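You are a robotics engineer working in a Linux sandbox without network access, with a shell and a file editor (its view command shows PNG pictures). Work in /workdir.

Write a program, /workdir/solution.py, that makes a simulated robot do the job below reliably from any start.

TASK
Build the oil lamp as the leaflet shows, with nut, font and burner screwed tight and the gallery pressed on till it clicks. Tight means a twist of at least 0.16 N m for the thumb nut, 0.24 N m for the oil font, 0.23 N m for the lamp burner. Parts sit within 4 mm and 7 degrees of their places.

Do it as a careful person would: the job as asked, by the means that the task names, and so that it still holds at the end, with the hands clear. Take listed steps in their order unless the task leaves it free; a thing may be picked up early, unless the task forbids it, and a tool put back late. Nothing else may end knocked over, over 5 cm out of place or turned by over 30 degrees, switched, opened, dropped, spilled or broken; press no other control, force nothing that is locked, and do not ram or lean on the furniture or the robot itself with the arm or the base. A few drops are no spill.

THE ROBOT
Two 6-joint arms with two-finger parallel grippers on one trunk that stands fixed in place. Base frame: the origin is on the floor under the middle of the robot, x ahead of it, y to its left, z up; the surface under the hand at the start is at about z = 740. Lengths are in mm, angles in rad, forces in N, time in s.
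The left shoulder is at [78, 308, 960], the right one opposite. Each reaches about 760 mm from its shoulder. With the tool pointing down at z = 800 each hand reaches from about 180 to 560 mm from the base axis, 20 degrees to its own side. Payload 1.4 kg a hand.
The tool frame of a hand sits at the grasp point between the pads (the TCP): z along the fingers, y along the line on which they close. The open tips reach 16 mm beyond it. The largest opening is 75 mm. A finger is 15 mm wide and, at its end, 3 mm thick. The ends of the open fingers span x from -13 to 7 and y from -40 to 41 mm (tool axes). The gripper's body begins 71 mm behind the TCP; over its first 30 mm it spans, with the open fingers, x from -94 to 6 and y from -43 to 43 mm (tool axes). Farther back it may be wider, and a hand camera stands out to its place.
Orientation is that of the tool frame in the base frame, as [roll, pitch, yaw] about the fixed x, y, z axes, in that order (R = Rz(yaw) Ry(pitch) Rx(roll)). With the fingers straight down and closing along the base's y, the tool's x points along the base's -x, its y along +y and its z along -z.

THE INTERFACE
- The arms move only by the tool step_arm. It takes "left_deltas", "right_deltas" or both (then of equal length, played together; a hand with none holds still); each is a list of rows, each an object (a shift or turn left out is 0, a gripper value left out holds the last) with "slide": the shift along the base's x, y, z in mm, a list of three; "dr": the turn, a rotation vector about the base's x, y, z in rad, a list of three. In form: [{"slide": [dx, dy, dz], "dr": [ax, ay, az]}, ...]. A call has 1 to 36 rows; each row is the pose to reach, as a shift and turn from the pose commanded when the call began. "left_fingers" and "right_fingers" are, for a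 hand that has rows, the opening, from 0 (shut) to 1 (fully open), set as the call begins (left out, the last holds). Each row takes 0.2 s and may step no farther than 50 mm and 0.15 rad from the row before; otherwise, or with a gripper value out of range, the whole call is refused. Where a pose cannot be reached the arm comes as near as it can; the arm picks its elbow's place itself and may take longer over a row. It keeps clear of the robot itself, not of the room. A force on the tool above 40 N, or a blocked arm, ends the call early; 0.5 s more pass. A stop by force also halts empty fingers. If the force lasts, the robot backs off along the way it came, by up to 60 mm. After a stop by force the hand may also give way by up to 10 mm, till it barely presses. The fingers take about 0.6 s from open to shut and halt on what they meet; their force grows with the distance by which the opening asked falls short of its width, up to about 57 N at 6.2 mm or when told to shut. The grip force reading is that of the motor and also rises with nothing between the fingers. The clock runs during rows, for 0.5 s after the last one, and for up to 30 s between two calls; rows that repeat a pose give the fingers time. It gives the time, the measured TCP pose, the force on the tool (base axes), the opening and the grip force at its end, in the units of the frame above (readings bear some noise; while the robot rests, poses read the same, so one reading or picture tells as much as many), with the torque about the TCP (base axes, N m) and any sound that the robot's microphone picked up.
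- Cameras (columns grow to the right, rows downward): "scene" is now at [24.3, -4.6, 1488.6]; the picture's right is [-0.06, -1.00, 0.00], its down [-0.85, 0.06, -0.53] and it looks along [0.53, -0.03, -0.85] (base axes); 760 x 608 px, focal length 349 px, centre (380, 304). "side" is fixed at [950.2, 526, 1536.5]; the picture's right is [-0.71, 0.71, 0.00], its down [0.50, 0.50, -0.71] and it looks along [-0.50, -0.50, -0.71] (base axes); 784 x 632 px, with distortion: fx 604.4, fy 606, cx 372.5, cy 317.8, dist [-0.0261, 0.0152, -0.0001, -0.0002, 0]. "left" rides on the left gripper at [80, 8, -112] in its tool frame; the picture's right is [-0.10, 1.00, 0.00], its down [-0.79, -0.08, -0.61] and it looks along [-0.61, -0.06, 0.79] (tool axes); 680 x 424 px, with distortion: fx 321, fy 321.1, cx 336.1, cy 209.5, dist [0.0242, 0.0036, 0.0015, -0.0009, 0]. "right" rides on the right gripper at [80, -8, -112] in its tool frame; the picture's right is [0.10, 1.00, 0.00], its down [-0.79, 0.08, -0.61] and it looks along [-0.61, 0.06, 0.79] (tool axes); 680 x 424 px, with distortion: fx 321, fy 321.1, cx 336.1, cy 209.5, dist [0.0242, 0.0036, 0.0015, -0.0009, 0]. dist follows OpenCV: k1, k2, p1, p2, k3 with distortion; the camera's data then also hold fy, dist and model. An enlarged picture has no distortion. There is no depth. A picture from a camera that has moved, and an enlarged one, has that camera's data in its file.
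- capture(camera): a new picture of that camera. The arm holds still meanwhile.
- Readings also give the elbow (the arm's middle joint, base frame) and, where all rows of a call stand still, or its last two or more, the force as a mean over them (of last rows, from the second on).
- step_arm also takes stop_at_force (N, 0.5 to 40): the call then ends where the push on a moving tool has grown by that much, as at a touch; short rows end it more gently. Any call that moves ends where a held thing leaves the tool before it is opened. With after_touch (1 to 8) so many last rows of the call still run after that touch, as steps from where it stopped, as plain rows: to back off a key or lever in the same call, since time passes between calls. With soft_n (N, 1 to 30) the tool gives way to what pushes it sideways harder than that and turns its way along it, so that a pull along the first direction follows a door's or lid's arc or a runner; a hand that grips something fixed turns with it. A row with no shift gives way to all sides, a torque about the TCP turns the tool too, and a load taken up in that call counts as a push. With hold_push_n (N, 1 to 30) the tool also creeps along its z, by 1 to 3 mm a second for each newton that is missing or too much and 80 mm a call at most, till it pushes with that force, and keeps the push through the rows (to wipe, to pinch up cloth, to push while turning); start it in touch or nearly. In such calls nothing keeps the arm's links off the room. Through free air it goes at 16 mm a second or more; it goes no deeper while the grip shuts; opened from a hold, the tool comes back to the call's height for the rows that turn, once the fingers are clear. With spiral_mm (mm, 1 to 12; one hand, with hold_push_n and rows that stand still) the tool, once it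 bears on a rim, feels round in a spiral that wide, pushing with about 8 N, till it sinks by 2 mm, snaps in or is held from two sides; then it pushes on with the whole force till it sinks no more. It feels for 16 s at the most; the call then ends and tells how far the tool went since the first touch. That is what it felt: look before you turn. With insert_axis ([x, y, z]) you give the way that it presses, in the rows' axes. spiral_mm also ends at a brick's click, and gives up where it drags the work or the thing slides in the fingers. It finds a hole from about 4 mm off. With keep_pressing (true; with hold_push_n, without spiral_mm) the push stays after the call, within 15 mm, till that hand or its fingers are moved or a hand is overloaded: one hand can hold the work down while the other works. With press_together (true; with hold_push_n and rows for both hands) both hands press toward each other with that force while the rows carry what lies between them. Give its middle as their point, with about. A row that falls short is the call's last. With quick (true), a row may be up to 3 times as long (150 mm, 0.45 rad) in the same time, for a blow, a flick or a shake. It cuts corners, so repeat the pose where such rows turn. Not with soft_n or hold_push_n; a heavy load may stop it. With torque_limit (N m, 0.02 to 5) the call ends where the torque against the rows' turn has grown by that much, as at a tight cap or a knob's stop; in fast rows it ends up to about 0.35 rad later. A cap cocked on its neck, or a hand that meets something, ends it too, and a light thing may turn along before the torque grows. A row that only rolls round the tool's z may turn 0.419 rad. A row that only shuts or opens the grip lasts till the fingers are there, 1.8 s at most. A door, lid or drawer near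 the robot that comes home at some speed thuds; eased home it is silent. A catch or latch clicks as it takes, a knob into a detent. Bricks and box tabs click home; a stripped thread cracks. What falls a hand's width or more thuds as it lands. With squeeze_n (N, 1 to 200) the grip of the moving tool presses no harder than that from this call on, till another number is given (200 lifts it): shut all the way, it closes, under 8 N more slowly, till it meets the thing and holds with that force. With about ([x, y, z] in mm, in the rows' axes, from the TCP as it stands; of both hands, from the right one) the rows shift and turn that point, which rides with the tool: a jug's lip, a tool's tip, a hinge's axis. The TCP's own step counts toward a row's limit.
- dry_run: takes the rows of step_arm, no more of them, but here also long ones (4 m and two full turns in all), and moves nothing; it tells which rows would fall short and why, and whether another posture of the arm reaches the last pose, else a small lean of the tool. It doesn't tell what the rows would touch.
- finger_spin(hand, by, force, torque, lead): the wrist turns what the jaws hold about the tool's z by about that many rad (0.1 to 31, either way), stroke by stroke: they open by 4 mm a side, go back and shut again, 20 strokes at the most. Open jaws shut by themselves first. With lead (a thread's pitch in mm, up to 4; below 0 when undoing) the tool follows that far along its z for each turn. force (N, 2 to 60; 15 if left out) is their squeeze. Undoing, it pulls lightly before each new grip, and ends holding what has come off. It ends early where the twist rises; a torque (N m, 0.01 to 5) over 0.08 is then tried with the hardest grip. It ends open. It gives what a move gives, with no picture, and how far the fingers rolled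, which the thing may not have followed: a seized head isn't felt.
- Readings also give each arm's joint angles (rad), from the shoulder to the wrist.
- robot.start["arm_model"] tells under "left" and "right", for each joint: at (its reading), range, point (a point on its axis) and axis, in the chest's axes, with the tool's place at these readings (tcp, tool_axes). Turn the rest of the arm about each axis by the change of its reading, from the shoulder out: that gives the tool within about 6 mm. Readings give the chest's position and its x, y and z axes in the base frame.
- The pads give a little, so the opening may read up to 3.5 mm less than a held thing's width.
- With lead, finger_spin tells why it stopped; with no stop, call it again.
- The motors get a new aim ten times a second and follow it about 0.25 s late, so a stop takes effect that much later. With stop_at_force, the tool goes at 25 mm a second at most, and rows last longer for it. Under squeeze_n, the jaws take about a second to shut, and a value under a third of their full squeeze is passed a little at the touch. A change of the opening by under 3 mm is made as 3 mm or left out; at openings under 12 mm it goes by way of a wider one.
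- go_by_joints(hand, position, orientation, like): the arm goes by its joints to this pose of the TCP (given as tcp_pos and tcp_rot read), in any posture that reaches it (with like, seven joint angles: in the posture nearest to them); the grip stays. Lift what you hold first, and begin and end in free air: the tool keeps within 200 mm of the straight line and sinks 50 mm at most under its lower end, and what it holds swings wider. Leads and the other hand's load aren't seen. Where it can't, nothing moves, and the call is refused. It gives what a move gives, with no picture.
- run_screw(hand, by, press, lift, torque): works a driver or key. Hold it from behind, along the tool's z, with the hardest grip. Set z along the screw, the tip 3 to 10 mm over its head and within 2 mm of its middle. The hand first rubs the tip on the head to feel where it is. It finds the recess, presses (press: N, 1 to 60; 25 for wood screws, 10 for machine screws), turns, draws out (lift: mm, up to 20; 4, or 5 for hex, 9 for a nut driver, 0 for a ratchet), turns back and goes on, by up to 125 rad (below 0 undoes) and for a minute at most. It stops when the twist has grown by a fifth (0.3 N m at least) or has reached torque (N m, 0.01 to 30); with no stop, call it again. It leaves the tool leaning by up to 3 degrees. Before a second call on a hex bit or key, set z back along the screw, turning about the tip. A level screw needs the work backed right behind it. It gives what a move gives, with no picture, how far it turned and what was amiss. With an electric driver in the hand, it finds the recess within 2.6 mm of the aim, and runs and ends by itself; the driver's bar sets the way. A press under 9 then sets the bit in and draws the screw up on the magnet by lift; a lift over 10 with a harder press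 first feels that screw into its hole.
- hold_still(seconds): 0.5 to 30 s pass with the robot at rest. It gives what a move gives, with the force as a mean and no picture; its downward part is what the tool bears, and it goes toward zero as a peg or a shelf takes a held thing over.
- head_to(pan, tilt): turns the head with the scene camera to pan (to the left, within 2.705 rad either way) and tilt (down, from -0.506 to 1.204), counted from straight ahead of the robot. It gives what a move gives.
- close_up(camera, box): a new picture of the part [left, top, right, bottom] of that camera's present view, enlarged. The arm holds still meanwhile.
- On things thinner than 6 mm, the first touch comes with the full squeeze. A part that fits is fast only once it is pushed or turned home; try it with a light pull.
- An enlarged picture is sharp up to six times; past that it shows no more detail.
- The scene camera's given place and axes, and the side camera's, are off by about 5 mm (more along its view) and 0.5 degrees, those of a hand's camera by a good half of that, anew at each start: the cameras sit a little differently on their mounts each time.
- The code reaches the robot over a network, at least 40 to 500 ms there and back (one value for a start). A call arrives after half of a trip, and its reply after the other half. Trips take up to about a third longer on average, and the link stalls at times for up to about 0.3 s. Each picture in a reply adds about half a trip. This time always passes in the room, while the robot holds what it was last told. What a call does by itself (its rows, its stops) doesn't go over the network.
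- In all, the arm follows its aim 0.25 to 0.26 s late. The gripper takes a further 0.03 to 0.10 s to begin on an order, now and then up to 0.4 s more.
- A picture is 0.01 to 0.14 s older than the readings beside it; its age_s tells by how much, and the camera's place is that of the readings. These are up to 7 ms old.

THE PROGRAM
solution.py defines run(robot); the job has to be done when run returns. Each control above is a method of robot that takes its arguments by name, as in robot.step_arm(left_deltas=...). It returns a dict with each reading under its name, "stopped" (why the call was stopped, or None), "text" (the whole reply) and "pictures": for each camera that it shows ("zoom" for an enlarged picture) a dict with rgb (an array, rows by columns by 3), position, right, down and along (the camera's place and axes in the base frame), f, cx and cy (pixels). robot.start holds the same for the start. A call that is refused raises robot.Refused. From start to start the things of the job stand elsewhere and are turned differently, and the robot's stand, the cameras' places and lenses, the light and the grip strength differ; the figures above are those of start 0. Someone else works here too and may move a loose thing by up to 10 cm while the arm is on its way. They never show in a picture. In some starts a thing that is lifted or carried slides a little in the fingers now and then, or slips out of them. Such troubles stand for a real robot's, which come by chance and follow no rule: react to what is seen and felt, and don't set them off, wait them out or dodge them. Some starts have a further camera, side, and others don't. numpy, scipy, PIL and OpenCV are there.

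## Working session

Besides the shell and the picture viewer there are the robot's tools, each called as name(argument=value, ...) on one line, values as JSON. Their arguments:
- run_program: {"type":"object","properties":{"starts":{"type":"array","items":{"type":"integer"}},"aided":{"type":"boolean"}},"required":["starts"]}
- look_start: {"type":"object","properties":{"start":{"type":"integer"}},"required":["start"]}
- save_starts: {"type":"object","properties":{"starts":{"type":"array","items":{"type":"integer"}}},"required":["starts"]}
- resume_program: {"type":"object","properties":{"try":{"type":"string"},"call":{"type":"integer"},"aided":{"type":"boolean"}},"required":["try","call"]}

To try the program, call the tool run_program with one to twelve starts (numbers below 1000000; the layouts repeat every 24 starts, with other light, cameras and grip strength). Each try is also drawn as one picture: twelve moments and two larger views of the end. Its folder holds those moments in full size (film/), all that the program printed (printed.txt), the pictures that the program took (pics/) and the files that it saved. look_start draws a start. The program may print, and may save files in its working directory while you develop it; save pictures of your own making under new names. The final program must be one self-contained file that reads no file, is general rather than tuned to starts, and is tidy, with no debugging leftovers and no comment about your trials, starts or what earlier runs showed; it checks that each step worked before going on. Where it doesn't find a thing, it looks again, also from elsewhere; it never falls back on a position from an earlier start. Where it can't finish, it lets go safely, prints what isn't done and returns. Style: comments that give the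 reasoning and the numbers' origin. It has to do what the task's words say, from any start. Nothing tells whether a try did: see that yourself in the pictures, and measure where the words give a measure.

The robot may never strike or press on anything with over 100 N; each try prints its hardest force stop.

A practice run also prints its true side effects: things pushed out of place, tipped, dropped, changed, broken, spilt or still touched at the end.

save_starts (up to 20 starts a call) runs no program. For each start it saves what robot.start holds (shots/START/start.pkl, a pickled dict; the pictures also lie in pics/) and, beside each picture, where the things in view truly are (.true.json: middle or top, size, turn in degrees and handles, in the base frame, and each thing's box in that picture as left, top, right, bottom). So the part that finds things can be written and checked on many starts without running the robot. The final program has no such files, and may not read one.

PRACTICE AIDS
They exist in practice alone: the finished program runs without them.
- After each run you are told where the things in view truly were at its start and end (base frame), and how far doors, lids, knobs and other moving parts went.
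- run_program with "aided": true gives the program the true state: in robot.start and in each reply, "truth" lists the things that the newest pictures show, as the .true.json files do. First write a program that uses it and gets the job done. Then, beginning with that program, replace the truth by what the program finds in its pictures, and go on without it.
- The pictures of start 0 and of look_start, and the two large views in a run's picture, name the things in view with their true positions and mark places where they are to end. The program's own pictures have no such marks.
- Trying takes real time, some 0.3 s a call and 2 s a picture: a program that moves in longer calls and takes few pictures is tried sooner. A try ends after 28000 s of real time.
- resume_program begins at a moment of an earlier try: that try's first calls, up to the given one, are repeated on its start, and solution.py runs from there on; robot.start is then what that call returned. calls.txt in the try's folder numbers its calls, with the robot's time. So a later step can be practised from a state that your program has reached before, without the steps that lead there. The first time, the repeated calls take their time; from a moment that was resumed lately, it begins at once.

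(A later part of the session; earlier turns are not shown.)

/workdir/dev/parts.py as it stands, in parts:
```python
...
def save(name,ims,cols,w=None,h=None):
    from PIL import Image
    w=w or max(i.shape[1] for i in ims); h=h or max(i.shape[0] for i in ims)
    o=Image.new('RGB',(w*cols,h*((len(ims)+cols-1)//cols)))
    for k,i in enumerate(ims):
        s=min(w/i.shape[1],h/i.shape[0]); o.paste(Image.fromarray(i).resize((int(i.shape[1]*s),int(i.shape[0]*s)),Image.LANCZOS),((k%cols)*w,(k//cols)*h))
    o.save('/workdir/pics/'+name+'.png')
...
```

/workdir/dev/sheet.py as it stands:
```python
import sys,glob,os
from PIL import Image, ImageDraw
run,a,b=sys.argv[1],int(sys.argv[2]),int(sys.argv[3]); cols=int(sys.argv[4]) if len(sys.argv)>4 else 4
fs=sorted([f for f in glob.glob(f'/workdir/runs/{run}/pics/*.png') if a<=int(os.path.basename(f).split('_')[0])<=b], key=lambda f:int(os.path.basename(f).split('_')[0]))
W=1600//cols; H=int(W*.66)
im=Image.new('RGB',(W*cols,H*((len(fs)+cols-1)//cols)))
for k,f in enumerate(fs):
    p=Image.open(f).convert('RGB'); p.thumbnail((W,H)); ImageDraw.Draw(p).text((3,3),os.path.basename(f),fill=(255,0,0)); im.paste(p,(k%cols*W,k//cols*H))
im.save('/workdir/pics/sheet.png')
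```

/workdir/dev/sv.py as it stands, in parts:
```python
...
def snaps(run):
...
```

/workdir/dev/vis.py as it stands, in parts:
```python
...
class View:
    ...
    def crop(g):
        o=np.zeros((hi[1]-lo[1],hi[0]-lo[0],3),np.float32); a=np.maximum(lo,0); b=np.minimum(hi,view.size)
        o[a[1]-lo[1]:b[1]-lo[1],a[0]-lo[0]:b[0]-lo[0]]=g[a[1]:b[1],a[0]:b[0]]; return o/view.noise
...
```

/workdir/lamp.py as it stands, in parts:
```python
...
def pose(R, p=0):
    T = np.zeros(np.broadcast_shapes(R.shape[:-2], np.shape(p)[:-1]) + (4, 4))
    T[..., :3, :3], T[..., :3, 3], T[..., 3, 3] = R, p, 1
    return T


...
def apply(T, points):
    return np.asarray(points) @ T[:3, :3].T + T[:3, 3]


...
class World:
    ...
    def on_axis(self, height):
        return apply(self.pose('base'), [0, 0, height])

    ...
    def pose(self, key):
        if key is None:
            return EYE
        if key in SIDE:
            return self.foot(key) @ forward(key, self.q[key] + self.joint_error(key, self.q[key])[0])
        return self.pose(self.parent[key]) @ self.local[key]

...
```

```bash
cd /workdir
python - <<'E'
import glob,os
from PIL import Image, ImageDraw
runs=sorted(glob.glob('runs/037_start*')+glob.glob('runs/042_start*'))
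im=Image.new('RGB',(1600,3*400))
for k,r in enumerate(runs):
    fs=sorted(glob.glob(r+'/pics/*.png'),key=lambda f:int(os.path.basename(f).split('_')[0]))
    p=Image.open(fs[-1]).convert('RGB'); w,h=p.size; p=p.crop((w//2-h*2//5,0,w//2+h*2//5,h)).resize((320,400)); ImageDraw.Draw(p).text((3,3),r[5:],fill=(255,0,0)); im.paste(p,(k%5*320,k//5*400))
im.save('pics/ends.png')
E
tail -150 runs/042_start133/calls.txt | awk '{printf "%s:%s:%s  ", $1,$2,substr($4,1,5)}'; echo; ls runs/042_start133/pics | grep png | sort -n | tail -75 | tr '\n' ' '
```

```text
1220:1494.2:step_  1221:1495.2:step_  1222:1495.2:close  1223:1495.7:close  1224:1496.9:step_  1225:1498.3:step_  1226:1498.3:close  1227:1498.7:close  1228:1500.2:step_  1229:1501.1:step_  1230:1502.1:step_  1231:1503.5:step_  1232:1505.0:step_  1233:1505.1:close  1234:1505.5:close  1235:1506.0:captu  1236:1509.5:step_  1237:1512.7:step_  1238:1512.8:captu  1239:1513.7:step_  1240:1514.9:step_  1241:1515.0:close  1242:1516.5:step_  1243:1517.3:step_  1244:1519.0:step_  1245:1520.4:step_  1246:1520.4:close  1247:1523.2:step_  1248:1523.3:captu  1249:1530.5:step_  1250:1533.5:step_  1251:1533.5:captu  1252:1534.0:close  1253:1534.3:close  1254:1534.6:close  1255:1535.5:step_  1256:1543.2:step_  1257:1545.0:step_  1258:1546.3:step_  1259:1547.5:step_  1260:1548.7:step_  1261:1550.1:step_  1262:1552.7:step_  1263:1555.5:step_  1264:1555.5:close  1265:1555.6:close  1266:1555.8:close  1267:1555.9:close  1268:1556.0:close  1269:1556.1:close  1270:1556.2:close  1271:1556.3:close  1272:1569.0:step_  1273:1569.1:captu  1274:1569.3:close  1275:1580.1:step_  1276:1580.2:captu  1277:1580.3:close  1278:1584.8:step_  1279:1585.0:close  1280:1585.1:close  1281:1585.2:close  1282:1585.3:close  1283:1585.4:close  1284:1585.5:close  1285:1585.6:close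  1286:1585.7:close  1287:1588.0:captu  1288:1591.2:step_  1289:1591.3:captu  1290:1592.6:step_  1291:1592.6:close  1292:1594.2:step_  1293:1595.0:step_  1294:1596.7:step_  1295:1598.0:step_  1296:1598.1:close  1297:1600.7:step_  1298:1600.7:captu  1299:1608.0:step_  1300:1610.5:step_  1301:1610.5:captu  1302:1611.0:close  1303:1611.2:close  1304:1611.5:close  1305:1612.9:step_  1306:1613.8:step_  1307:1614.8:step_  1308:1618.6:step_  1309:1618.7:close  1310:1619.1:close  1311:1620.3:step_  1312:1621.1:step_  1313:1621.9:step_  1314:1622.7:step_  1315:1623.4:step_  1316:1624.2:step_  1317:1625.8:step_  1318:1625.9:close  1319:1626.3:close  1320:1627.8:step_  1321:1628.7:step_  1322:1630.3:step_  1323:1631.7:step_  1324:1631.8:close  1325:1632.2:close  1326:1632.5:captu  1327:1635.7:step_  1328:1639.4:step_  1329:1639.5:captu  1330:1640.8:step_  1331:1640.9:close  1332:1642.4:step_  1333:1643.2:step_  1334:1644.3:step_  1335:1645.9:hold_  1336:1647.4:step_  1337:1647.5:close  1338:1650.8:step_  1339:1650.9:captu  1340:1658.9:step_  1341:1661.5:step_  1342:1661.6:captu  1343:1662.0:close  1344:1662.3:close  1345:1662.6:close  1346:1664.1:step_  1347:1664.9:step_  1348:1666.9:step_  1349:1667.0:close  1350:1667.3:close  1351:1668.5:step_  1352:1670.1:step_  1353:1670.1:close  1354:1670.5:close  1355:1671.7:step_  1356:1672.7:step_  1357:1673.9:step_  1358:1675.3:step_  1359:1675.3:close  1360:1675.7:close  1361:1676.9:step_  1362:1678.1:step_  1363:1679.5:step_  1364:1680.5:step_  1365:1681.6:step_  1366:1683.0:step_  1367:1685.6:step_  1368:1688.0:step_  1369:1688.0:close  
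1243_scene.png 1246_left.png 1250_zoom.png 1257_zoom.png 1259_scene.png 1262_right.png 1263_zoom.png 1264_zoom.png 1265_zoom.png 1269_zoom.png 1270_zoom.png 1273_zoom.png 1274_zoom.png 1280_zoom.png 1281_zoom.png 1282_scene.png 1285_left.png 1288_zoom.png 1293_zoom.png 1295_scene.png 1298_right.png 1299_zoom.png 1300_zoom.png 1301_zoom.png 1311_zoom.png 1312_zoom.png 1313_zoom.png 1314_zoom.png 1315_zoom.png 1316_zoom.png 1317_zoom.png 1318_zoom.png 1320_left.png 1321_zoom.png 1323_left.png 1324_zoom.png 1326_zoom.png 1327_zoom.png 1328_zoom.png 1329_zoom.png 1330_zoom.png 1331_zoom.png 1332_zoom.png 1333_zoom.png 1334_scene.png 1336_left.png 1338_zoom.png 1343_zoom.png 1345_scene.png 1348_right.png 1349_zoom.png 1350_zoom.png 1351_zoom.png 1356_zoom.png 1357_zoom.png 1365_zoom.png 1366_zoom.png 1371_zoom.png 1372_zoom.png 1373_scene.png 1376_right.png 1378_zoom.png 1384_zoom.png 1386_scene.png 1389_left.png 1390_zoom.png 1391_zoom.png 1392_zoom.png 1396_zoom.png 1397_zoom.png 1400_zoom.png 1401_zoom.png 1406_zoom.png 1407_zoom.png 1416_zoom.png 
```

View /workdir/pics/ends.png

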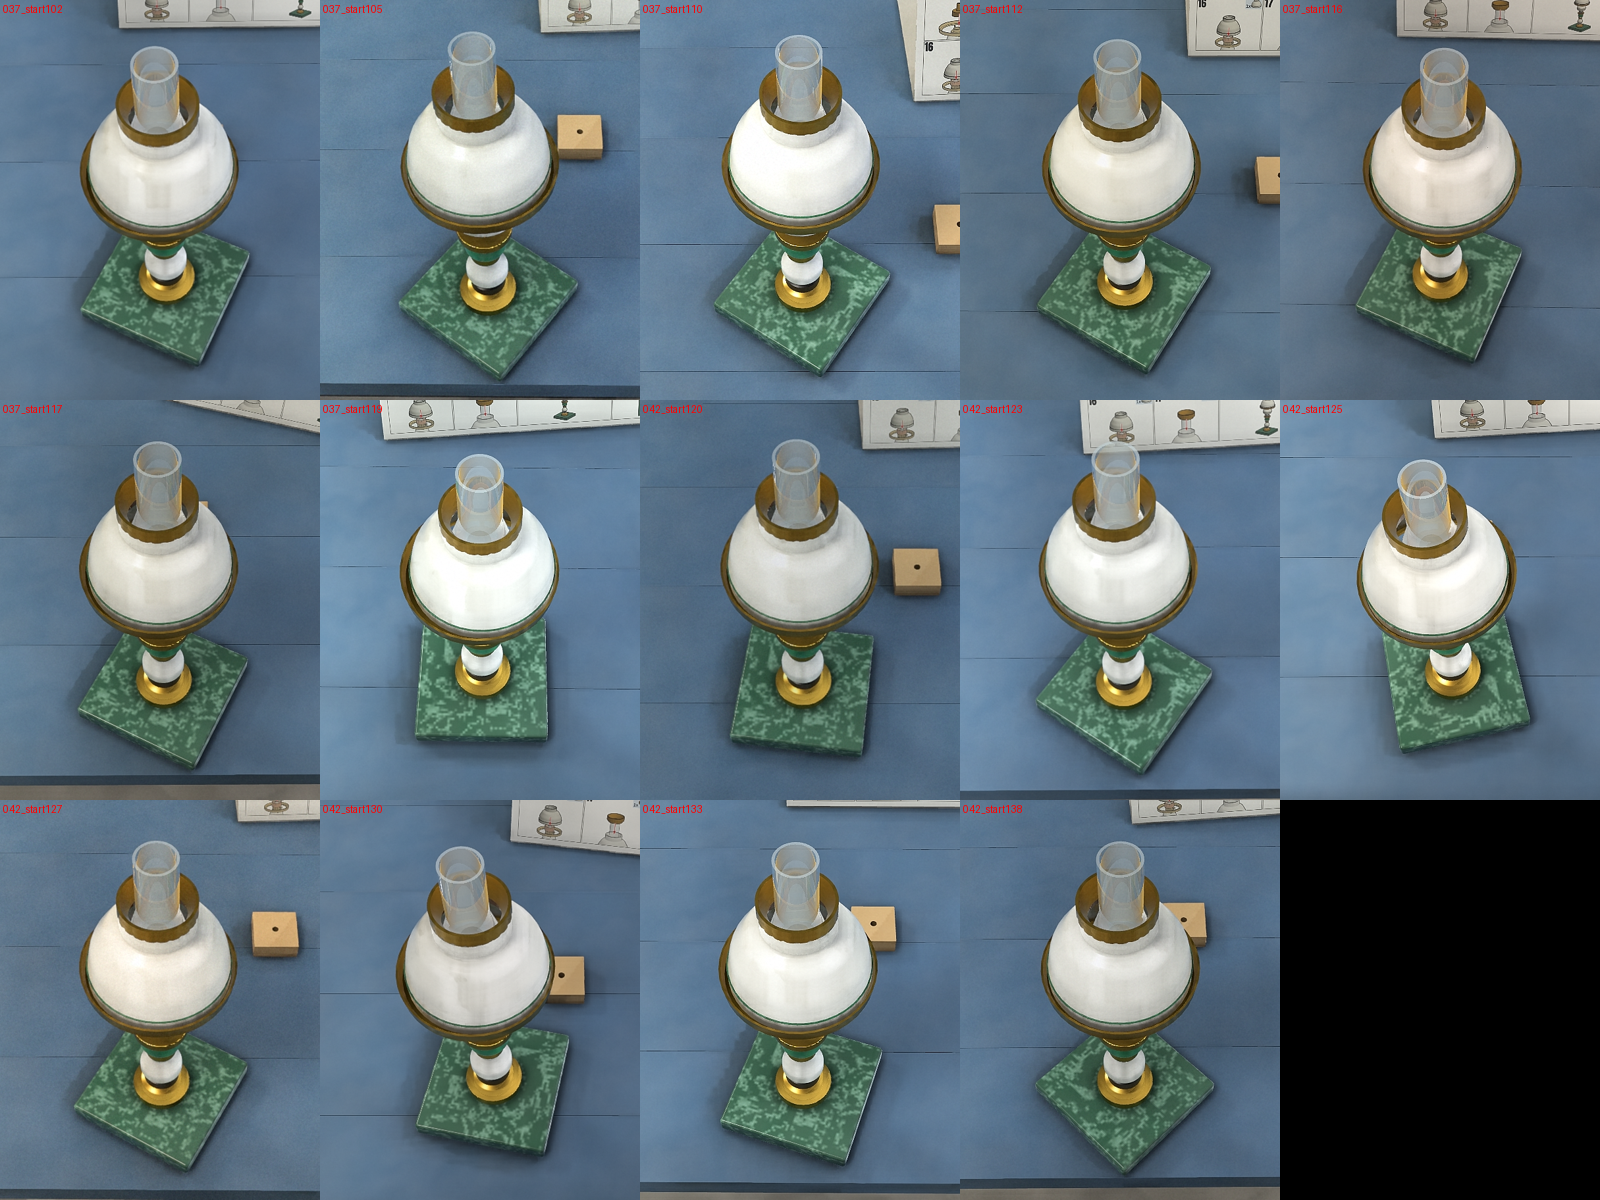

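```bash
cd /workdir; python - <<'E'
import glob,os,json
from PIL import Image, ImageDraw
runs=['037_start117','042_start123','042_start130','042_start133']
im=Image.new('RGB',(1600,4*250))
for k,r in enumerate(runs):
    fs=sorted(glob.glob('runs/'+r+'/pics/*.png'),key=lambda f:int(os.path.basename(f).split('_')[0]))
    # last two surveys = runs of 8 scene zooms
    z=[abs(json.load(open(f[:-3]+'json'))['position'][2]-1490)<60 and 'zoom' in f for f in fs]
    starts=[i for i in range(1,len(fs)-8) if all(z[i:i+8]) and not z[i-1] and i>len(fs)-120]
    i=starts[0]; print(r,[os.path.basename(fs[j]) for j in starts])
    for j,f in enumerate(fs[i-4:i]):
        p=Image.open(f).convert('RGB').resize((400,250)); ImageDraw.Draw(p).text((3,3),r[9:]+' '+os.path.basename(f),fill=(255,0,0)); im.paste(p,(j*400,k*250))
im.save('pics/sheet.png')
E
grep -l "shade and the lamp" runs/03[236]*/printed.txt; grep -h "LOOK.*look_twice" runs/036_start*/log.txt | grep "shade:" | grep -v crown | cut -c1-260 | awk 'NR%6==1 || NR%6==2' | head -30
```

```text
037_start117 ['1350_zoom.png', '1365_zoom.png']
042_start123 ['1303_zoom.png', '1318_zoom.png']
042_start130 ['1261_zoom.png', '1276_zoom.png']
042_start133 ['1311_zoom.png', '1326_zoom.png']
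 102   197 LOOK#102 right add/put_on/look_twice/look shade:0.88 font:0.75 stem:0.80 nut:0.90 base:0.59 dome:0.81 | max move (0.4, 'dome') | dome [ -1.    5.9 179.6] [ 0.2 -0.2]
 105   200 LOOK#105 right add/put_on/line_up/look_twice/look shade:0.96 font:0.73 stem:0.87 nut:0.90 base:0.74 dome:0.77 | max move (0.6, 'dome') | dome [  0.9   3.5 170.7] [-0.5 -0.9]
 190   314 LOOK#190 right add/put_on/look_twice/look shade:0.92 font:0.77 nut:0.92 base:0.59 stem:0.80 | max move (0.3, 'base') | stem [ -1.    2.6 181.4] [-0.1 -0.7]
 193   317 LOOK#193 right add/put_on/line_up/look_twice/look shade:0.95 font:0.77 nut:0.92 base:0.59 stem:0.83 | max move (0.3, 'stem') | stem [  0.8   2.1 173.8] [-0.4 -0.5]
 278   426 LOOK#278 right add/put_on/look_twice/look shade:0.95 font:0.96 wick:0.83 sprea:0.76 base:0.79 brass:0.86 bead:0.86 | max move (0.3, 'wick') | bead [  0.8   1.5 181.3] [-0.5  0.3]
 281   430 LOOK#281 right add/put_on/line_up/look_twice/look shade:0.96 font:0.96 wick:0.80 sprea:0.84 base:0.79 brass:0.89 bead:0.87 | max move (1.0, 'bead') | bead [ -0.6   1.7 172.7] [ 0.2 -0.2]
 370   550 LOOK#370 right add/put_on/look_twice/look shade:0.95 font:0.80 base:0.44 cup:0.76 nut:0.81 | max move (0.4, 'nut') | nut [ -0.7   3.9 181.1] [-0.  -0.4]
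 373   554 LOOK#373 right add/put_on/line_up/look_twice/look shade:0.94 font:0.86 base:0.57 bead:0.47 cup:0.77 nut:0.85 | max move (0.5, 'nut') | nut [  0.5   3.8 169.9] [-0.6 -1.2]
 838  1199 LOOK#838 right add/put_on/look_twice/look leafl:1.00 shade:0.82 wick:0.84 sprea:0.66 cup:0.79 font:0.91 holde:0.81 | max move (0.1, 'font') | holder [ -0.4   3.7 239.9] [ 0.3 -0.6]
 841  1202 LOOK#841 right add/put_on/line_up/look_twice/look leafl:0.98 shade:0.79 wick:0.84 cup:0.88 font:0.84 holde:0.80 | max move (0.5, 'holder') | holder [ -2.4   1.2 229. ] [ 0.7 -0.6]
1242  1727 LOOK#1242 right add/put_on/line_up/look_twice/look shade:0.89 holde:0.81 wick:0.73 galle:0.45 sprea:0.65 chimn:0.82 | max move (0.7, 'chimney') | chimney [ -2.6   1.5 259.1] [ 0.9 -0.6]
1251  1735 LOOK#1251 right add/put_on/look_twice/look shade:0.83 holde:0.81 wick:0.81 galle:0.54 sprea:0.79 chimn:0.81 | max move (0.5, 'chimney') | chimney [ -0.2   0.4 251.6] [-0.   0.1]
1298  1798 LOOK#1298 right add/put_on/look_twice/look font:0.86 holde:0.81 shade:0.83 | max move (0.3, 'shade') | shade [  0.2   0.9 227.6] [ 0.  -0.1]
1299  1798 LOOK#1299 left add/put_on/look_twice/look leafl:0.85 holde:0.89 chimn:0.72 shade:0.81 | max move (0.3, 'shade') | shade [  0.6   1.4 228.3] [ 0.  -0.2]
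 214   368 LOOK#214 right add/put_on/line_up/look_twice/look shade:0.74 block:1.00 stem:0.89 chimn:0.63 nut:0.90 brass:0.81 wick:0.79 sprea:0.82 base:0.85 black:0.94 | max move (0.3, 'black ring') | black ring [ -3.3  -0.5 172.3] [ 0.5 -0. ]
 223   378 LOOK#223 right add/put_on/look_twice/look shade:0.79 block:0.98 stem:0.85 chimn:0.62 nut:0.83 brass:0.76 sprea:0.92 base:0.65 black:0.92 | max move (0.7, 'base') | black ring [ -0.2   1.2 164.2] [0.4 0.2]
 305   499 LOOK#305 right add/put_on/line_up/look_twice/look shade:0.90 nut:0.91 base:0.61 brass:0.70 | max move (1.0, 'brass ring') | brass ring [  0.7   5.1 169.8] [-0.4 -1.4]
 311   505 LOOK#311 right add/put_on/look_twice/look shade:0.89 nut:0.93 sprea:0.89 base:0.90 brass:0.71 | max move (0.8, 'brass ring') | brass ring [  0.2   0.8 162.9] [-1.9 -1.7]
 383   611 LOOK#383 right add/put_on/line_up/look_twice/look shade:0.92 nut:0.95 sprea:0.79 base:0.77 bead:0.62 cup:0.70 | max move (0.3, 'cup') | cup [  1.2   2.7 171.6] [-0.3 -0.5]
 391   620 LOOK#391 right add/put_on/look_twice/look shade:0.80 nut:0.94 sprea:0.89 base:0.86 bead:0.62 cup:0.65 | max move (0.8, 'cup') | cup [  0.4   0.4 164.1] [-1.  -0.1]
 688  1083 LOOK#688 right add/put_on/line_up/look_twice/look shade:0.76 wick:0.79 sprea:0.81 base:0.47 bead:0.51 cup:0.68 nut:0.90 font:0.94 | max move (0.2, 'font') | font [  0.8  -2.5 177.8] [0.2 0.7]
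 696  1092 LOOK#696 right add/put_on/look_twice/look shade:0.65 wick:0.79 sprea:0.87 bead:0.51 cup:0.71 nut:0.78 font:0.88 | max move (0.5, 'nut') | font [  0.4  -0.3 164.3] [-0.2  0.1]
 909  1405 LOOK#909 right add/put_on/line_up/look_twice/look shade:0.82 block:0.97 chimn:0.74 wick:0.85 cup:0.81 font:0.93 holde:0.79 burne:0.70 | max move (0.2, 'burner') | burner [ -6.4   2.7 231.8] [ 1.6 -0.7]
 918  1415 LOOK#918 right add/put_on/look_twice/look shade:1.00 block:1.00 chimn:0.65 wick:0.80 cup:0.68 font:0.88 holde:0.66 burne:0.75 | max move (0.6, 'burner') | burner [  0.3  -0.1 224.3] [-0.1 -0.6]
1283  1956 LOOK#1283 left add/put_on/line_up/look_twice/look leafl:0.95 shade:0.80 | max move (0.0, 'shade') | shade [  3.7   3.9 360.8] [-1.  -2.3]
1291  1971 LOOK#1291 right add/put_on/line_up/look_twice/look font:0.88 holde:0.71 shade:0.82 | max move (0.8, 'shade') | shade [  0.7   1.2 235.9] [-0.2 -1. ]
 110   186 LOOK#110 right add/put_on/line_up/look_twice/look shade:0.84 font:0.80 stem:0.63 chimn:0.67 wick:0.76 brass:0.25 bead:0.71 burne:0.74 base:0.87 dome:0.81 | max move (0.4, 'dome') | dome [  0.1   3.2 172. ] [-0.2 -1.1]
 119   193 LOOK#119 right add/put_on/look_twice/look shade:0.84 font:0.81 stem:0.57 chimn:0.63 wick:0.72 brass:0.23 bead:0.68 nut:1.00 burne:0.75 base:0.84 dome:0.80 | max move (0.3, 'dome') | dome [  0.6  -0.2 165. ] [ 0.1 -0.1]
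 203   289 LOOK#203 right add/put_on/line_up/look_twice/look shade:0.85 font:0.85 chimn:0.69 wick:0.80 brass:0.30 bead:0.78 burne:0.74 base:0.75 stem:0.56 | max move (0.5, 'stem') | stem [ -0.2   2.8 170.5] [-0.1 -0.7]
 212   296 LOOK#212 right add/put_on/look_twice/look shade:0.84 font:0.82 chimn:0.62 wick:0.84 brass:0.39 bead:0.75 burne:0.75 base:0.83 stem:0.81 | max move (0.7, 'stem') | stem [  0.1  -0.3 165. ] [-1.8  0.2]
```

View /workdir/pics/sheet.png

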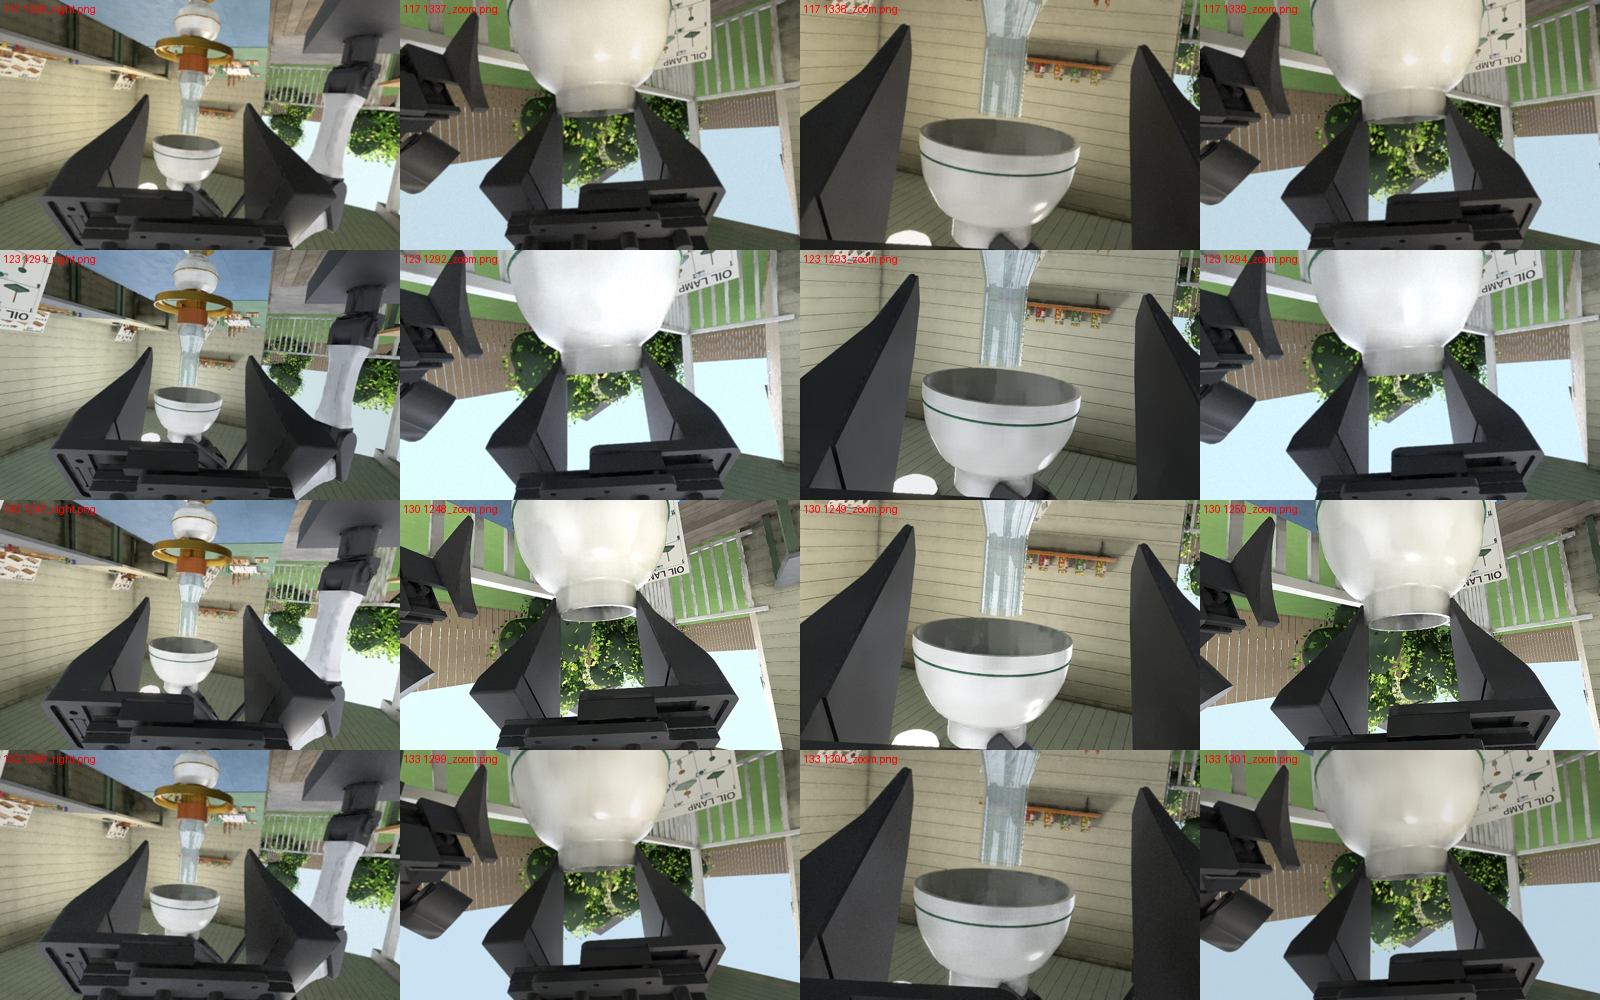

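```bash
cd /workdir; for f in runs/036_start*/log.txt; do awk '/==== DONE chimney/{on=1} /==== DONE shade/{on=0} on && /look_twice/' $f | head -1 | cut -c1-190; done; echo; for f in runs/036_start*/log.txt; do awk '/==== DONE shade/{on=1} on && /look_twice/ && !(n++%2)' $f | cut -c1-220; echo; done; ls runs/037_start105/pics | grep png | sort -n | tail -90 | tr '\n' ' '
```

```text
1280  1776 LOOK#1280 right add/put_on/line_up/look_twice/look chimn:0.71 shade:0.87 | max move (0.4, 'shade') | shade [  2.3   6.3 359.5] [-1.3 -1.9]
1282  1956 LOOK#1282 right add/put_on/line_up/look_twice/look sprea:0.60 chimn:0.60 shade:0.91 | max move (0.7, 'chimney') | shade [  3.7   3.8 360.6] [-1.  -2.4]
1253  1533 LOOK#1253 right add/put_on/line_up/look_twice/look chimn:0.58 shade:0.84 | max move (0.4, 'shade') | shade [  0.3   6.1 360.9] [-0.2 -2. ]
1256  1763 LOOK#1256 right add/put_on/line_up/look_twice/look chimn:0.66 shade:0.82 | max move (0.6, 'shade') | shade [ -1.8  -0.7 362. ] [ 1.7 -0.9]
1242  1642 LOOK#1242 right add/put_on/line_up/look_twice/look holde:0.83 wick:0.71 galle:0.76 sprea:0.83 chimn:0.76 shade:0.85 | max move (0.4, 'shade') | shade [ -1.6   3.1 363.6] [ 0.8 -2.
1367  1840 LOOK#1367 right add/put_on/line_up/look_twice/look chimn:0.87 shade:0.75 | max move (0.4, 'shade') | shade [ -7.4   1.5 363. ] [ 1.8 -0.3]
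1218  1558 LOOK#1218 right add/put_on/line_up/look_twice/look chimn:0.86 shade:0.84 | max move (0.4, 'shade') | shade [  3.4   4.6 360.4] [-1.3 -1.4]
1581  2289 LOOK#1581 right add/put_on/line_up/look_twice/look chimn:0.66 shade:0.82 | max move (0.4, 'shade') | shade [ -3.    1.8 359.7] [-0.1 -1.6]
1223  1870 LOOK#1223 right add/put_on/line_up/look_twice/look chimn:0.66 shade:0.87 | max move (0.2, 'chimney') | shade [  0.5   3.5 362.6] [-1.3 -1.9]
1352  1713 LOOK#1352 right add/put_on/line_up/look_twice/look holde:0.50 burne:0.33 wick:0.24 galle:0.58 sprea:0.54 chimn:0.60 shade:0.70 | max move (1.0, 'wick') | shade [ -4.6   4.7 361.8]
1183  1721 LOOK#1183 right add/put_on/line_up/look_twice/look chimn:0.74 shade:0.82 | max move (0.6, 'shade') | shade [ -0.5   4.3 364.8] [ 0.4 -1.9]
1373  1754 LOOK#1373 right add/put_on/line_up/look_twice/look chimn:0.68 shade:0.85 | max move (0.8, 'shade') | shade [ -6.2   1.7 362.6] [ 2.5 -1. ]

1325  1834 LOOK#1325 left add/put_on/line_up/look_twice/look leafl:0.94 chimn:0.87 shade:0.97 crown:0.72 | max move (0.4, 'crown') | crown [ -0.2   0.4 367.2] [ 0.6 -0.6]
1331  1842 LOOK#1331 left add/put_on/line_up/look_twice/look leafl:0.94 chimn:0.81 shade:0.84 crown:0.83 | max move (1.1, 'crown') | crown [ -1.6   1.1 305.6] [ 0.2 -0.1]
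1338  1848 LOOK#1338 left add/put_on/look_twice/look leafl:0.98 holde:1.00 chimn:0.60 shade:0.88 crown:0.69 | max move (0.7, 'shade') | crown [  0.4  -1.1 295.9] [0.4 0.5]

1328  2025 LOOK#1328 right add/put_on/line_up/look_twice/look chimn:0.90 shade:0.81 crown:0.79 | max move (0.4, 'crown') | crown [  1.5   0.4 368.6] [-0.1 -0.2]
1334  2034 LOOK#1334 right add/put_on/line_up/look_twice/look chimn:0.76 shade:0.85 crown:0.88 | max move (0.4, 'crown') | crown [ -0.2   1.3 304.2] [ 0.1 -0.1]
1339  2039 LOOK#1339 right add/put_on/look_twice/look holde:0.59 chimn:0.70 shade:0.87 crown:0.78 | max move (0.5, 'crown') | crown [ -0.3  -0.3 295.5] [-0.6  0.4]

1299  1584 LOOK#1299 left add/put_on/line_up/look_twice/look leafl:0.95 chimn:0.77 shade:0.60 crown:0.80 | max move (0.4, 'crown') | crown [ -0.8   1.5 370.3] [ 0.2 -0.1]
1304  1589 LOOK#1304 left add/put_on/line_up/look_twice/look leafl:0.94 chimn:0.67 shade:0.85 crown:0.79 | max move (0.1, 'shade') | crown [ -0.1   0.2 305.9] [0.5 0.1]
1308  1592 LOOK#1308 left add/put_on/look_twice/look leafl:0.89 chimn:0.69 shade:0.86 crown:0.73 | max move (0.6, 'crown') | crown [  3.6  -0.4 302.7] [-0.9  0.6]
1311  1593 LOOK#1311 left add/put_on/line_up/look_twice/look leafl:0.94 chimn:0.65 shade:0.80 crown:0.80 | max move (0.3, 'crown') | crown [  2.9  -0.5 307.2] [-0.6  0.5]
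1320  1600 LOOK#1320 left add/put_on/look_twice/look leafl:0.95 chimn:0.65 shade:0.82 crown:0.74 | max move (0.8, 'crown') | crown [  0.1  -0.7 299.8] [-0.2  0.1]

1305  1828 LOOK#1305 right add/put_on/line_up/look_twice/look chimn:0.55 shade:0.93 crown:0.84 | max move (0.4, 'crown') | crown [ -1.   -2.2 370.4] [-0.1 -0.1]
1312  1836 LOOK#1312 right add/put_on/line_up/look_twice/look chimn:0.88 shade:0.89 crown:0.72 | max move (1.0, 'crown') | crown [ -1.1   1.5 308.8] [ 0.2 -0. ]
1316  1840 LOOK#1316 right add/put_on/look_twice/look holde:0.71 chimn:0.77 shade:0.77 crown:0.74 | max move (0.8, 'crown') | crown [ -0.5  -0.3 298.1] [-0.3 -0. ]

1283  1689 LOOK#1283 left add/put_on/line_up/look_twice/look leafl:0.97 chimn:0.86 shade:0.62 crown:0.82 | max move (0.5, 'crown') | crown [ -0.3  -0.5 370.5] [0.4 0.2]
1289  1696 LOOK#1289 left add/put_on/line_up/look_twice/look leafl:0.96 chimn:0.83 shade:0.82 crown:0.90 | max move (0.7, 'crown') | crown [ -0.4  -0.8 306.1] [0.2 0.1]
1298  1704 LOOK#1298 left add/put_on/look_twice/look leafl:0.96 holde:0.86 chimn:0.78 shade:0.90 crown:0.73 | max move (1.0, 'crown') | crown [  1.    0.2 296.3] [-1.5  0. ]

1411  1896 LOOK#1411 left add/put_on/line_up/look_twice/look leafl:0.93 chimn:0.90 shade:0.95 crown:0.79 | max move (0.3, 'chimney') | crown [ -1.4   1.3 370.8] [-0.6 -4.4]
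1416  1902 LOOK#1416 left add/put_on/line_up/look_twice/look leafl:0.97 chimn:0.75 shade:0.90 crown:0.78 | max move (0.7, 'crown') | crown [  0.7  -0.6 305.9] [-0.1  0.5]
1423  1908 LOOK#1423 left add/put_on/look_twice/look leafl:0.93 holde:1.00 chimn:0.70 shade:0.82 crown:0.78 | max move (0.6, 'shade') | crown [  0.5   0.9 296.2] [-0.2  0.2]

1265  1614 LOOK#1265 right add/put_on/line_up/look_twice/look chimn:0.71 shade:0.93 crown:0.76 | max move (0.8, 'crown') | crown [  0.8  -1.3 369.2] [-0.5  0.2]
1271  1620 LOOK#1271 right add/put_on/line_up/look_twice/look chimn:0.57 shade:0.84 crown:0.77 | max move (0.6, 'crown') | crown [  0.7  -1.2 304.9] [-0.2 -0.3]
1276  1624 LOOK#1276 right add/put_on/look_twice/look holde:1.00 chimn:0.50 shade:0.92 crown:0.74 | max move (0.3, 'crown') | crown [ -0.5  -0.8 296.7] [-1.4  0.3]

1626  2349 LOOK#1626 left add/put_on/line_up/look_twice/look leafl:0.96 chimn:0.87 shade:0.94 crown:0.83 | max move (0.6, 'crown') | crown [ -1.3  -1.4 367.4] [ 0.6 -0.2]
1632  2356 LOOK#1632 left add/put_on/line_up/look_twice/look leafl:0.97 chimn:0.76 shade:0.89 crown:0.83 | max move (0.9, 'crown') | crown [ -1.3  -0.4 304.7] [0.5 0.1]
1637  2360 LOOK#1637 left add/put_on/look_twice/look leafl:0.95 holde:1.00 chimn:0.77 shade:0.91 crown:0.90 | max move (0.7, 'crown') | crown [  1.    0.2 295.5] [-0.4  0.1]

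1268  1936 LOOK#1268 right add/put_on/line_up/look_twice/look chimn:0.66 shade:0.94 crown:0.82 | max move (0.2, 'crown') | crown [ -1.8  -1.6 370.7] [-0.   0.3]
1274  1944 LOOK#1274 right add/put_on/line_up/look_twice/look chimn:0.77 shade:0.90 crown:0.84 | max move (0.1, 'crown') | crown [ -0.1   0.1 306.8] [0.2 0.2]
1281  1951 LOOK#1281 right add/put_on/look_twice/look holde:0.94 chimn:0.63 shade:0.86 crown:0.88 | max move (0.5, 'crown') | crown [ -0.2  -1.2 297.8] [-0.2  0.2]

1399  1769 LOOK#1399 left add/put_on/line_up/look_twice/look leafl:0.94 chimn:0.78 shade:0.96 crown:0.82 | max move (0.2, 'chimney') | crown [ -1.7  -0.2 365.8] [0.5 0.7]
1406  1776 LOOK#1406 left add/put_on/line_up/look_twice/look leafl:0.94 chimn:0.84 shade:0.91 crown:0.82 | max move (0.8, 'crown') | crown [ -0.1  -0.  305. ] [0.1 0.2]
1415  1783 LOOK#1415 left add/put_on/look_twice/look leafl:0.85 holde:1.00 chimn:0.78 shade:0.84 crown:0.77 | max move (0.5, 'shade') | crown [  0.4  -0.  297.6] [-0.1 -0.5]

1228  1783 LOOK#1228 right add/put_on/line_up/look_twice/look chimn:0.69 shade:0.91 crown:0.83 | max move (1.3, 'crown') | crown [ -0.3   0.9 370.2] [ 0.1 -0.2]
1234  1790 LOOK#1234 right add/put_on/line_up/look_twice/look chimn:0.78 shade:0.95 crown:0.88 | max move (0.7, 'crown') | crown [  0.1   1.2 304.7] [ 0.1 -0.2]
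1238  1794 LOOK#1238 right add/put_on/look_twice/look holde:0.47 chimn:0.68 shade:0.89 crown:0.76 | max move (0.7, 'shade') | crown [  1.2  -0.6 297. ] [-0.   0.3]

1416  1804 LOOK#1416 left add/put_on/line_up/look_twice/look leafl:0.97 chimn:0.87 shade:0.95 crown:0.82 | max move (0.1, 'shade') | crown [ -3.2   0.5 373.3] [ 0.2 -0.3]
1421  1810 LOOK#1421 left add/put_on/line_up/look_twice/look leafl:0.96 holde:1.00 chimn:0.80 shade:0.89 crown:0.84 | max move (0.6, 'crown') | crown [  0.   -0.5 304.1] [0.3 0.6]
1427  1815 LOOK#1427 left add/put_on/look_twice/look leafl:0.98 holde:1.00 chimn:0.86 shade:0.76 crown:0.82 | max move (0.5, 'shade') | crown [  0.5  -0.7 297.9] [-0.3  0.2]

1419_zoom.png 1420_zoom.png 1421_scene.png 1424_left.png 1428_zoom.png 1435_zoom.png 1437_scene.png 1440_right.png 1441_zoom.png 1442_zoom.png 1443_zoom.png 1448_zoom.png 1449_zoom.png 1457_zoom.png 1458_zoom.png 1463_zoom.png 1464_zoom.png 1465_scene.png 1468_right.png 1470_zoom.png 1478_zoom.png 1480_scene.png 1483_left.png 1484_zoom.png 1485_zoom.png 1486_zoom.png 1491_zoom.png 1492_zoom.png 1494_zoom.png 1495_zoom.png 1497_zoom.png 1498_zoom.png 1504_zoom.png 1505_zoom.png 1507_zoom.png 1508_zoom.png 1516_zoom.png 1517_zoom.png 1519_zoom.png 1520_zoom.png 1528_zoom.png 1529_zoom.png 1531_zoom.png 1532_zoom.png 1540_zoom.png 1541_zoom.png 1543_zoom.png 1544_zoom.png 1548_zoom.png 1549_zoom.png 1564_zoom.png 1565_zoom.png 1566_zoom.png 1567_zoom.png 1568_zoom.png 1569_zoom.png 1570_zoom.png 1571_zoom.png 1574_right.png 1575_zoom.png 1577_right.png 1578_zoom.png 1580_zoom.png 1581_zoom.png 1582_zoom.png 1583_zoom.png 1584_zoom.png 1585_zoom.png 1586_zoom.png 1587_zoom.png 1588_scene.png 1590_right.png 1594_zoom.png 1600_zoom.png 1601_scene.png 1604_left.png 1605_zoom.png 1606_zoom.png 1607_zoom.png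 1612_zoom.png 1613_zoom.png 1619_zoom.png 1620_zoom.png 1622_zoom.png 1623_zoom.png 1631_zoom.png 1632_zoom.png 1637_zoom.png 1638_zoom.png 1647_zoom.png 
```

```bash
cd /workdir; python dev/sheet.py 037_start105 1483 1549 6
```

```text
(no output)
```

View /workdir/pics/sheet.png

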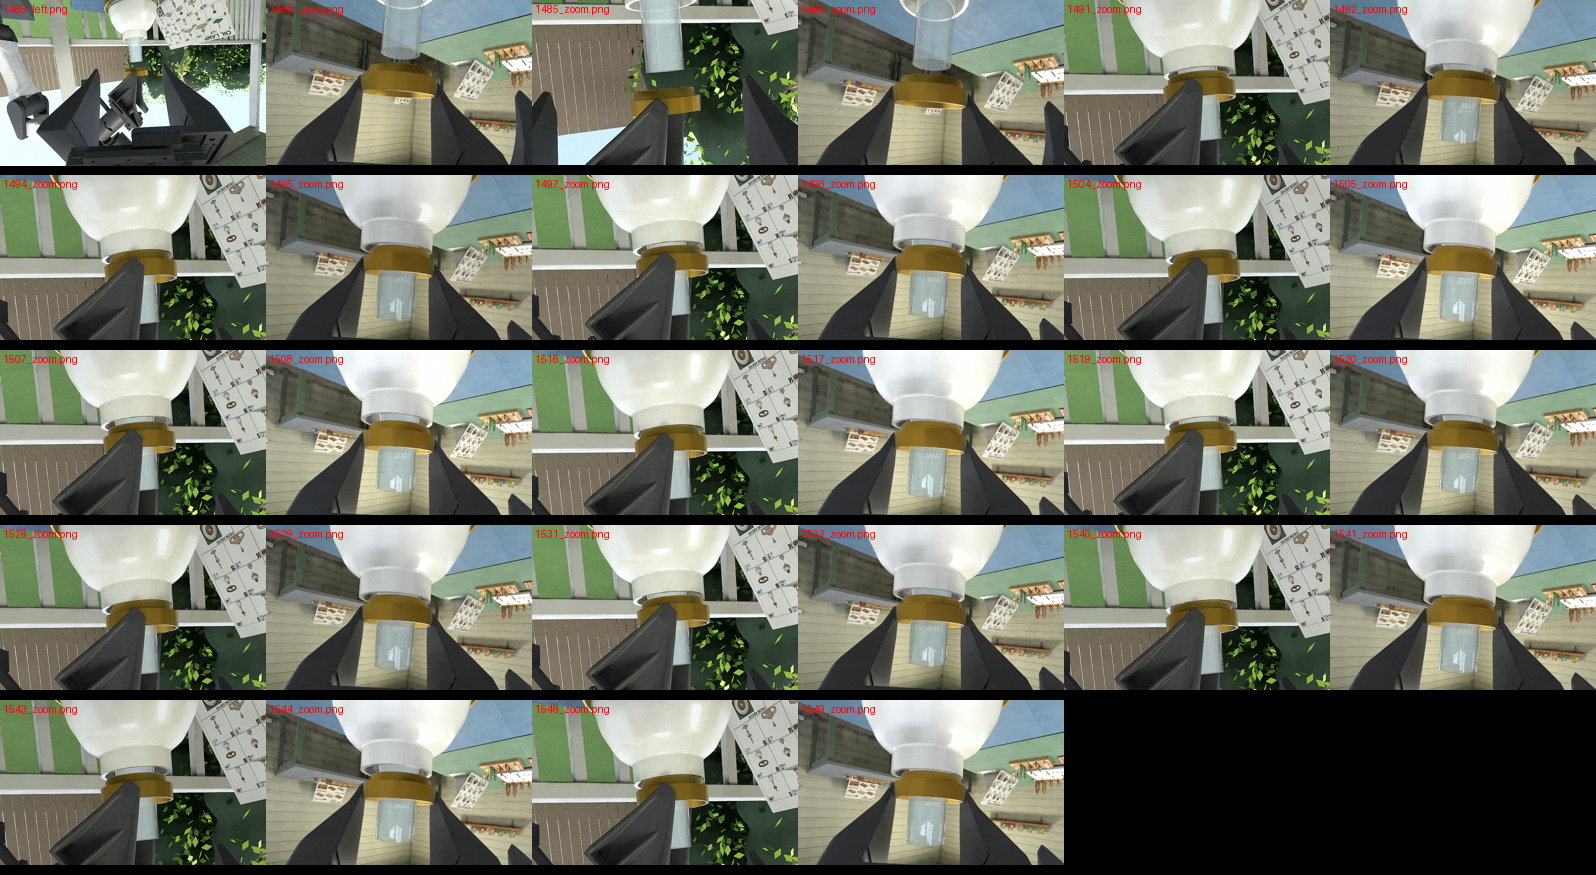

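```bash
cd /workdir; cat dev/ed.py; for f in runs/036_start*/log.txt; do grep "SITS shade\|SITS crown" $f | cut -c1-200; done; python - <<'E'
import pickle,glob,sys,importlib.util
spec=importlib.util.spec_from_file_location('lamp','/workdir/lamp.py'); lamp=importlib.util.module_from_spec(spec); sys.modules['lamp']=lamp; spec.loader.exec_module(lamp)
from lamp import *
np.set_printoptions(precision=1,suppress=True)
for r in sorted(glob.glob('runs/036_start*')):
    f=open(r+'/snaps.pkl','rb'); last=None
    while True:
        try: s=pickle.load(f)
        except EOFError: break
        if 'look_twice' in s['tag']: last=s
    W=last['after']; t=last['truth']; B=W.pose('base')
    neck=apply(W.pose('shade'),[0,0,76])-W.on_axis(300)
    print(r[-7:],'neck-axis est',neck[:2],'true shade-font',(np.array(t['shade']['centre'])-t['font']['centre'])[:2], 'shade tilt',t['shade']['tilt'])
E
```

```text
def sub(f,a,b,n=1):
    import glob
    f=glob.glob(f'/workdir/src/{f}_*.py')[0] if len(f)==1 else f
    s=open(f).read(); assert s.count(a)>=1,(f,a); assert n==0 or s.count(a)==n,(f,a,s.count(a)); open(f,'w').write(s.replace(a,b))
1305  1805 SITS shade [-0.2 -1.4 -0. ] [-0.2 -0.2] err [1.3 0.6 2. ] tilt 0.3/0 base err [-0.   0.4  0.8] tilt 0.0/0
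1345  1854 SITS crown [ 0.2 -1.2 -0.2] [ 0.1 -0. ] err [1.6 0.2 1.3] tilt 0.1/0 base err [0.4 1.3 0.8] tilt 0.0/0
1304  1984 SITS shade [ 0.1 -1.  -0.8] [ 0.1 -0. ] err [-4.2 -6.5  1.2] tilt 0.1/0 base err [-5.2 -8.1  0.8] tilt 0.0/0
1346  2046 SITS crown [-0.9 -0.9 -0.8] [ 0. -0.] err [-4.1 -6.1  0.7] tilt 0.1/0 base err [-4.6 -7.9  0.8] tilt 0.0/0
1278  1556 SITS shade [ 0.5 -2.3  0.3] [ 0.2 -0.3] err [ 0.4 -2.4  2.3] tilt 0.3/0 base err [ 0.  -2.5  0.8] tilt 0.0/0
1328  1606 SITS crown [ 0.6 -1.6  0.6] [ 0.3 -0. ] err [ 1.2 -2.1  2.1] tilt 0.3/0 base err [ 1.5 -1.6  0.8] tilt 0.0/0
1282  1792 SITS shade [ 0.4 -0.2  0. ] [ 0. -0.] err [-0.3  6.2  2. ] tilt 0.0/0 base err [-0.7  6.6  0.8] tilt 0.0/0
1323  1847 SITS crown [ 0.  -0.2  0.2] [-0.1 -0.1] err [-0.5  6.5  1.7] tilt 0.2/0 base err [-0.5  6.7  0.8] tilt 0.0/0
1265  1664 SITS shade [ 0.6 -1.   0.2] [ 0.1 -0.1] err [-1.9  1.5  2.2] tilt 0.1/0 base err [-1.9  1.3  0.9] tilt 0.0/0
1305  1709 SITS crown [ 1.  -0.5  0.3] [0.1 0.1] err [0.5 0.8 1.8] tilt 0.2/0 base err [0.3 1.9 0.9] tilt 0.0/0
1392  1866 SITS shade [1.  0.4 0.3] [0.3 0.1] err [-2.5  3.   2.2] tilt 0.3/0 base err [-1.7  3.2  0.8] tilt 0.0/0
1430  1914 SITS crown [ 0.6  1.2 -0. ] [0.1 0. ] err [-1.7  2.   1.5] tilt 0.1/0 base err [-1.9  3.3  0.8] tilt 0.0/0
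1243  1583 SITS shade [-0.4 -1.3  0.5] [ 0.  -0.2] err [-4.4  4.9  1.9] tilt 0.2/0 base err [-3.7  4.5  0.2] tilt 0.0/0
1283  1630 SITS crown [-0.7 -1.3  0.5] [-0.3  0.1] err [-3.2  5.4  1.4] tilt 0.4/0 base err [-3.3  4.3  0.2] tilt 0.0/0
1606  2316 SITS shade [-0.1  0.4  0. ] [ 0.  -0.2] err [-5.  -3.5  2. ] tilt 0.2/0 base err [-5.8 -2.6  0.8] tilt 0.0/0
1644  2366 SITS crown [ 0.6 -0.4  0. ] [ 0.1 -0. ] err [-4.  -3.8  1.5] tilt 0.1/0 base err [-3.7 -2.1  0.8] tilt 0.0/0
1244  1895 SITS shade [-0.3 -1.5 -0.4] [-0.1 -0.1] err [9.8 1.2 1.6] tilt 0.1/0 base err [9.3 1.8 0.8] tilt 0.0/0
1288  1958 SITS crown [-0.6 -1.2 -0.2] [-0.3  0.1] err [10.5  2.5  1.3] tilt 0.3/0 base err [9.5 2.3 0.8] tilt 0.0/0
1376  1736 SITS shade [0.8 0.4 0.1] [ 0.4 -0.1] err [-9.9 -1.3  2.1] tilt 0.4/0 base err [-10.   -2.6   0.8] tilt 0.0/0
1422  1789 SITS crown [0.7 0.1 0.4] [ 0.3 -0.2] err [-9.4 -0.9  1.8] tilt 0.3/0 base err [-9.2  0.   0.8] tilt 0.0/0
1204  1745 SITS shade [ 0.8 -1.4  0.5] [-0.  -0.3] err [3.9 0.6 2.5] tilt 0.3/0 base err [3.4 0.6 0.8] tilt 0.0/0
1245  1801 SITS crown [ 1.1 -1.2  0.7] [ 0. -0.] err [3.5 1.7 2.2] tilt 0.0/0 base err [2.9 2.2 0.8] tilt 0.0/0
1398  1778 SITS shade [0.4 0.5 0.2] [ 0.1 -0. ] err [-2.2  1.2  2.2] tilt 0.1/0 base err [-2.8  1.   0.8] tilt 0.0/0
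1434  1820 SITS crown [-0.1  1.   0.3] [-0.1  0.1] err [-1.3  0.5  1.8] tilt 0.1/0 base err [-2.6  0.5  0.8] tilt 0.0/0
start73 neck-axis est [ 1.5 -1.1] true shade-font [0. 0.] shade tilt 0
start74 neck-axis est [ 0.9 -0.7] true shade-font [ 0. -2.] shade tilt 0
start75 neck-axis est [ 2.3 -1.2] true shade-font [ 1. -1.] shade tilt 0
start76 neck-axis est [ 0.2 -0.4] true shade-font [0. 0.] shade tilt 0
start77 neck-axis est [ 1.2 -1.1] true shade-font [ 1. -1.] shade tilt 0
start79 neck-axis est [ 1.5 -0.5] true shade-font [1. 1.] shade tilt 0
start80 neck-axis est [ 1.5 -0.4] true shade-font [ 2. -1.] shade tilt 0
start81 neck-axis est [-0.1 -0. ] true shade-font [-1.  0.] shade tilt 0
start82 neck-axis est [ 1.5 -0.8] true shade-font [1. 0.] shade tilt 0
start83 neck-axis est [ 1.2 -0.9] true shade-font [ 0. -1.] shade tilt 0
start92 neck-axis est [ 1.6 -1.2] true shade-font [0. 0.] shade tilt 0
start93 neck-axis est [0.8 0.3] true shade-font [-1.  0.] shade tilt 0
```

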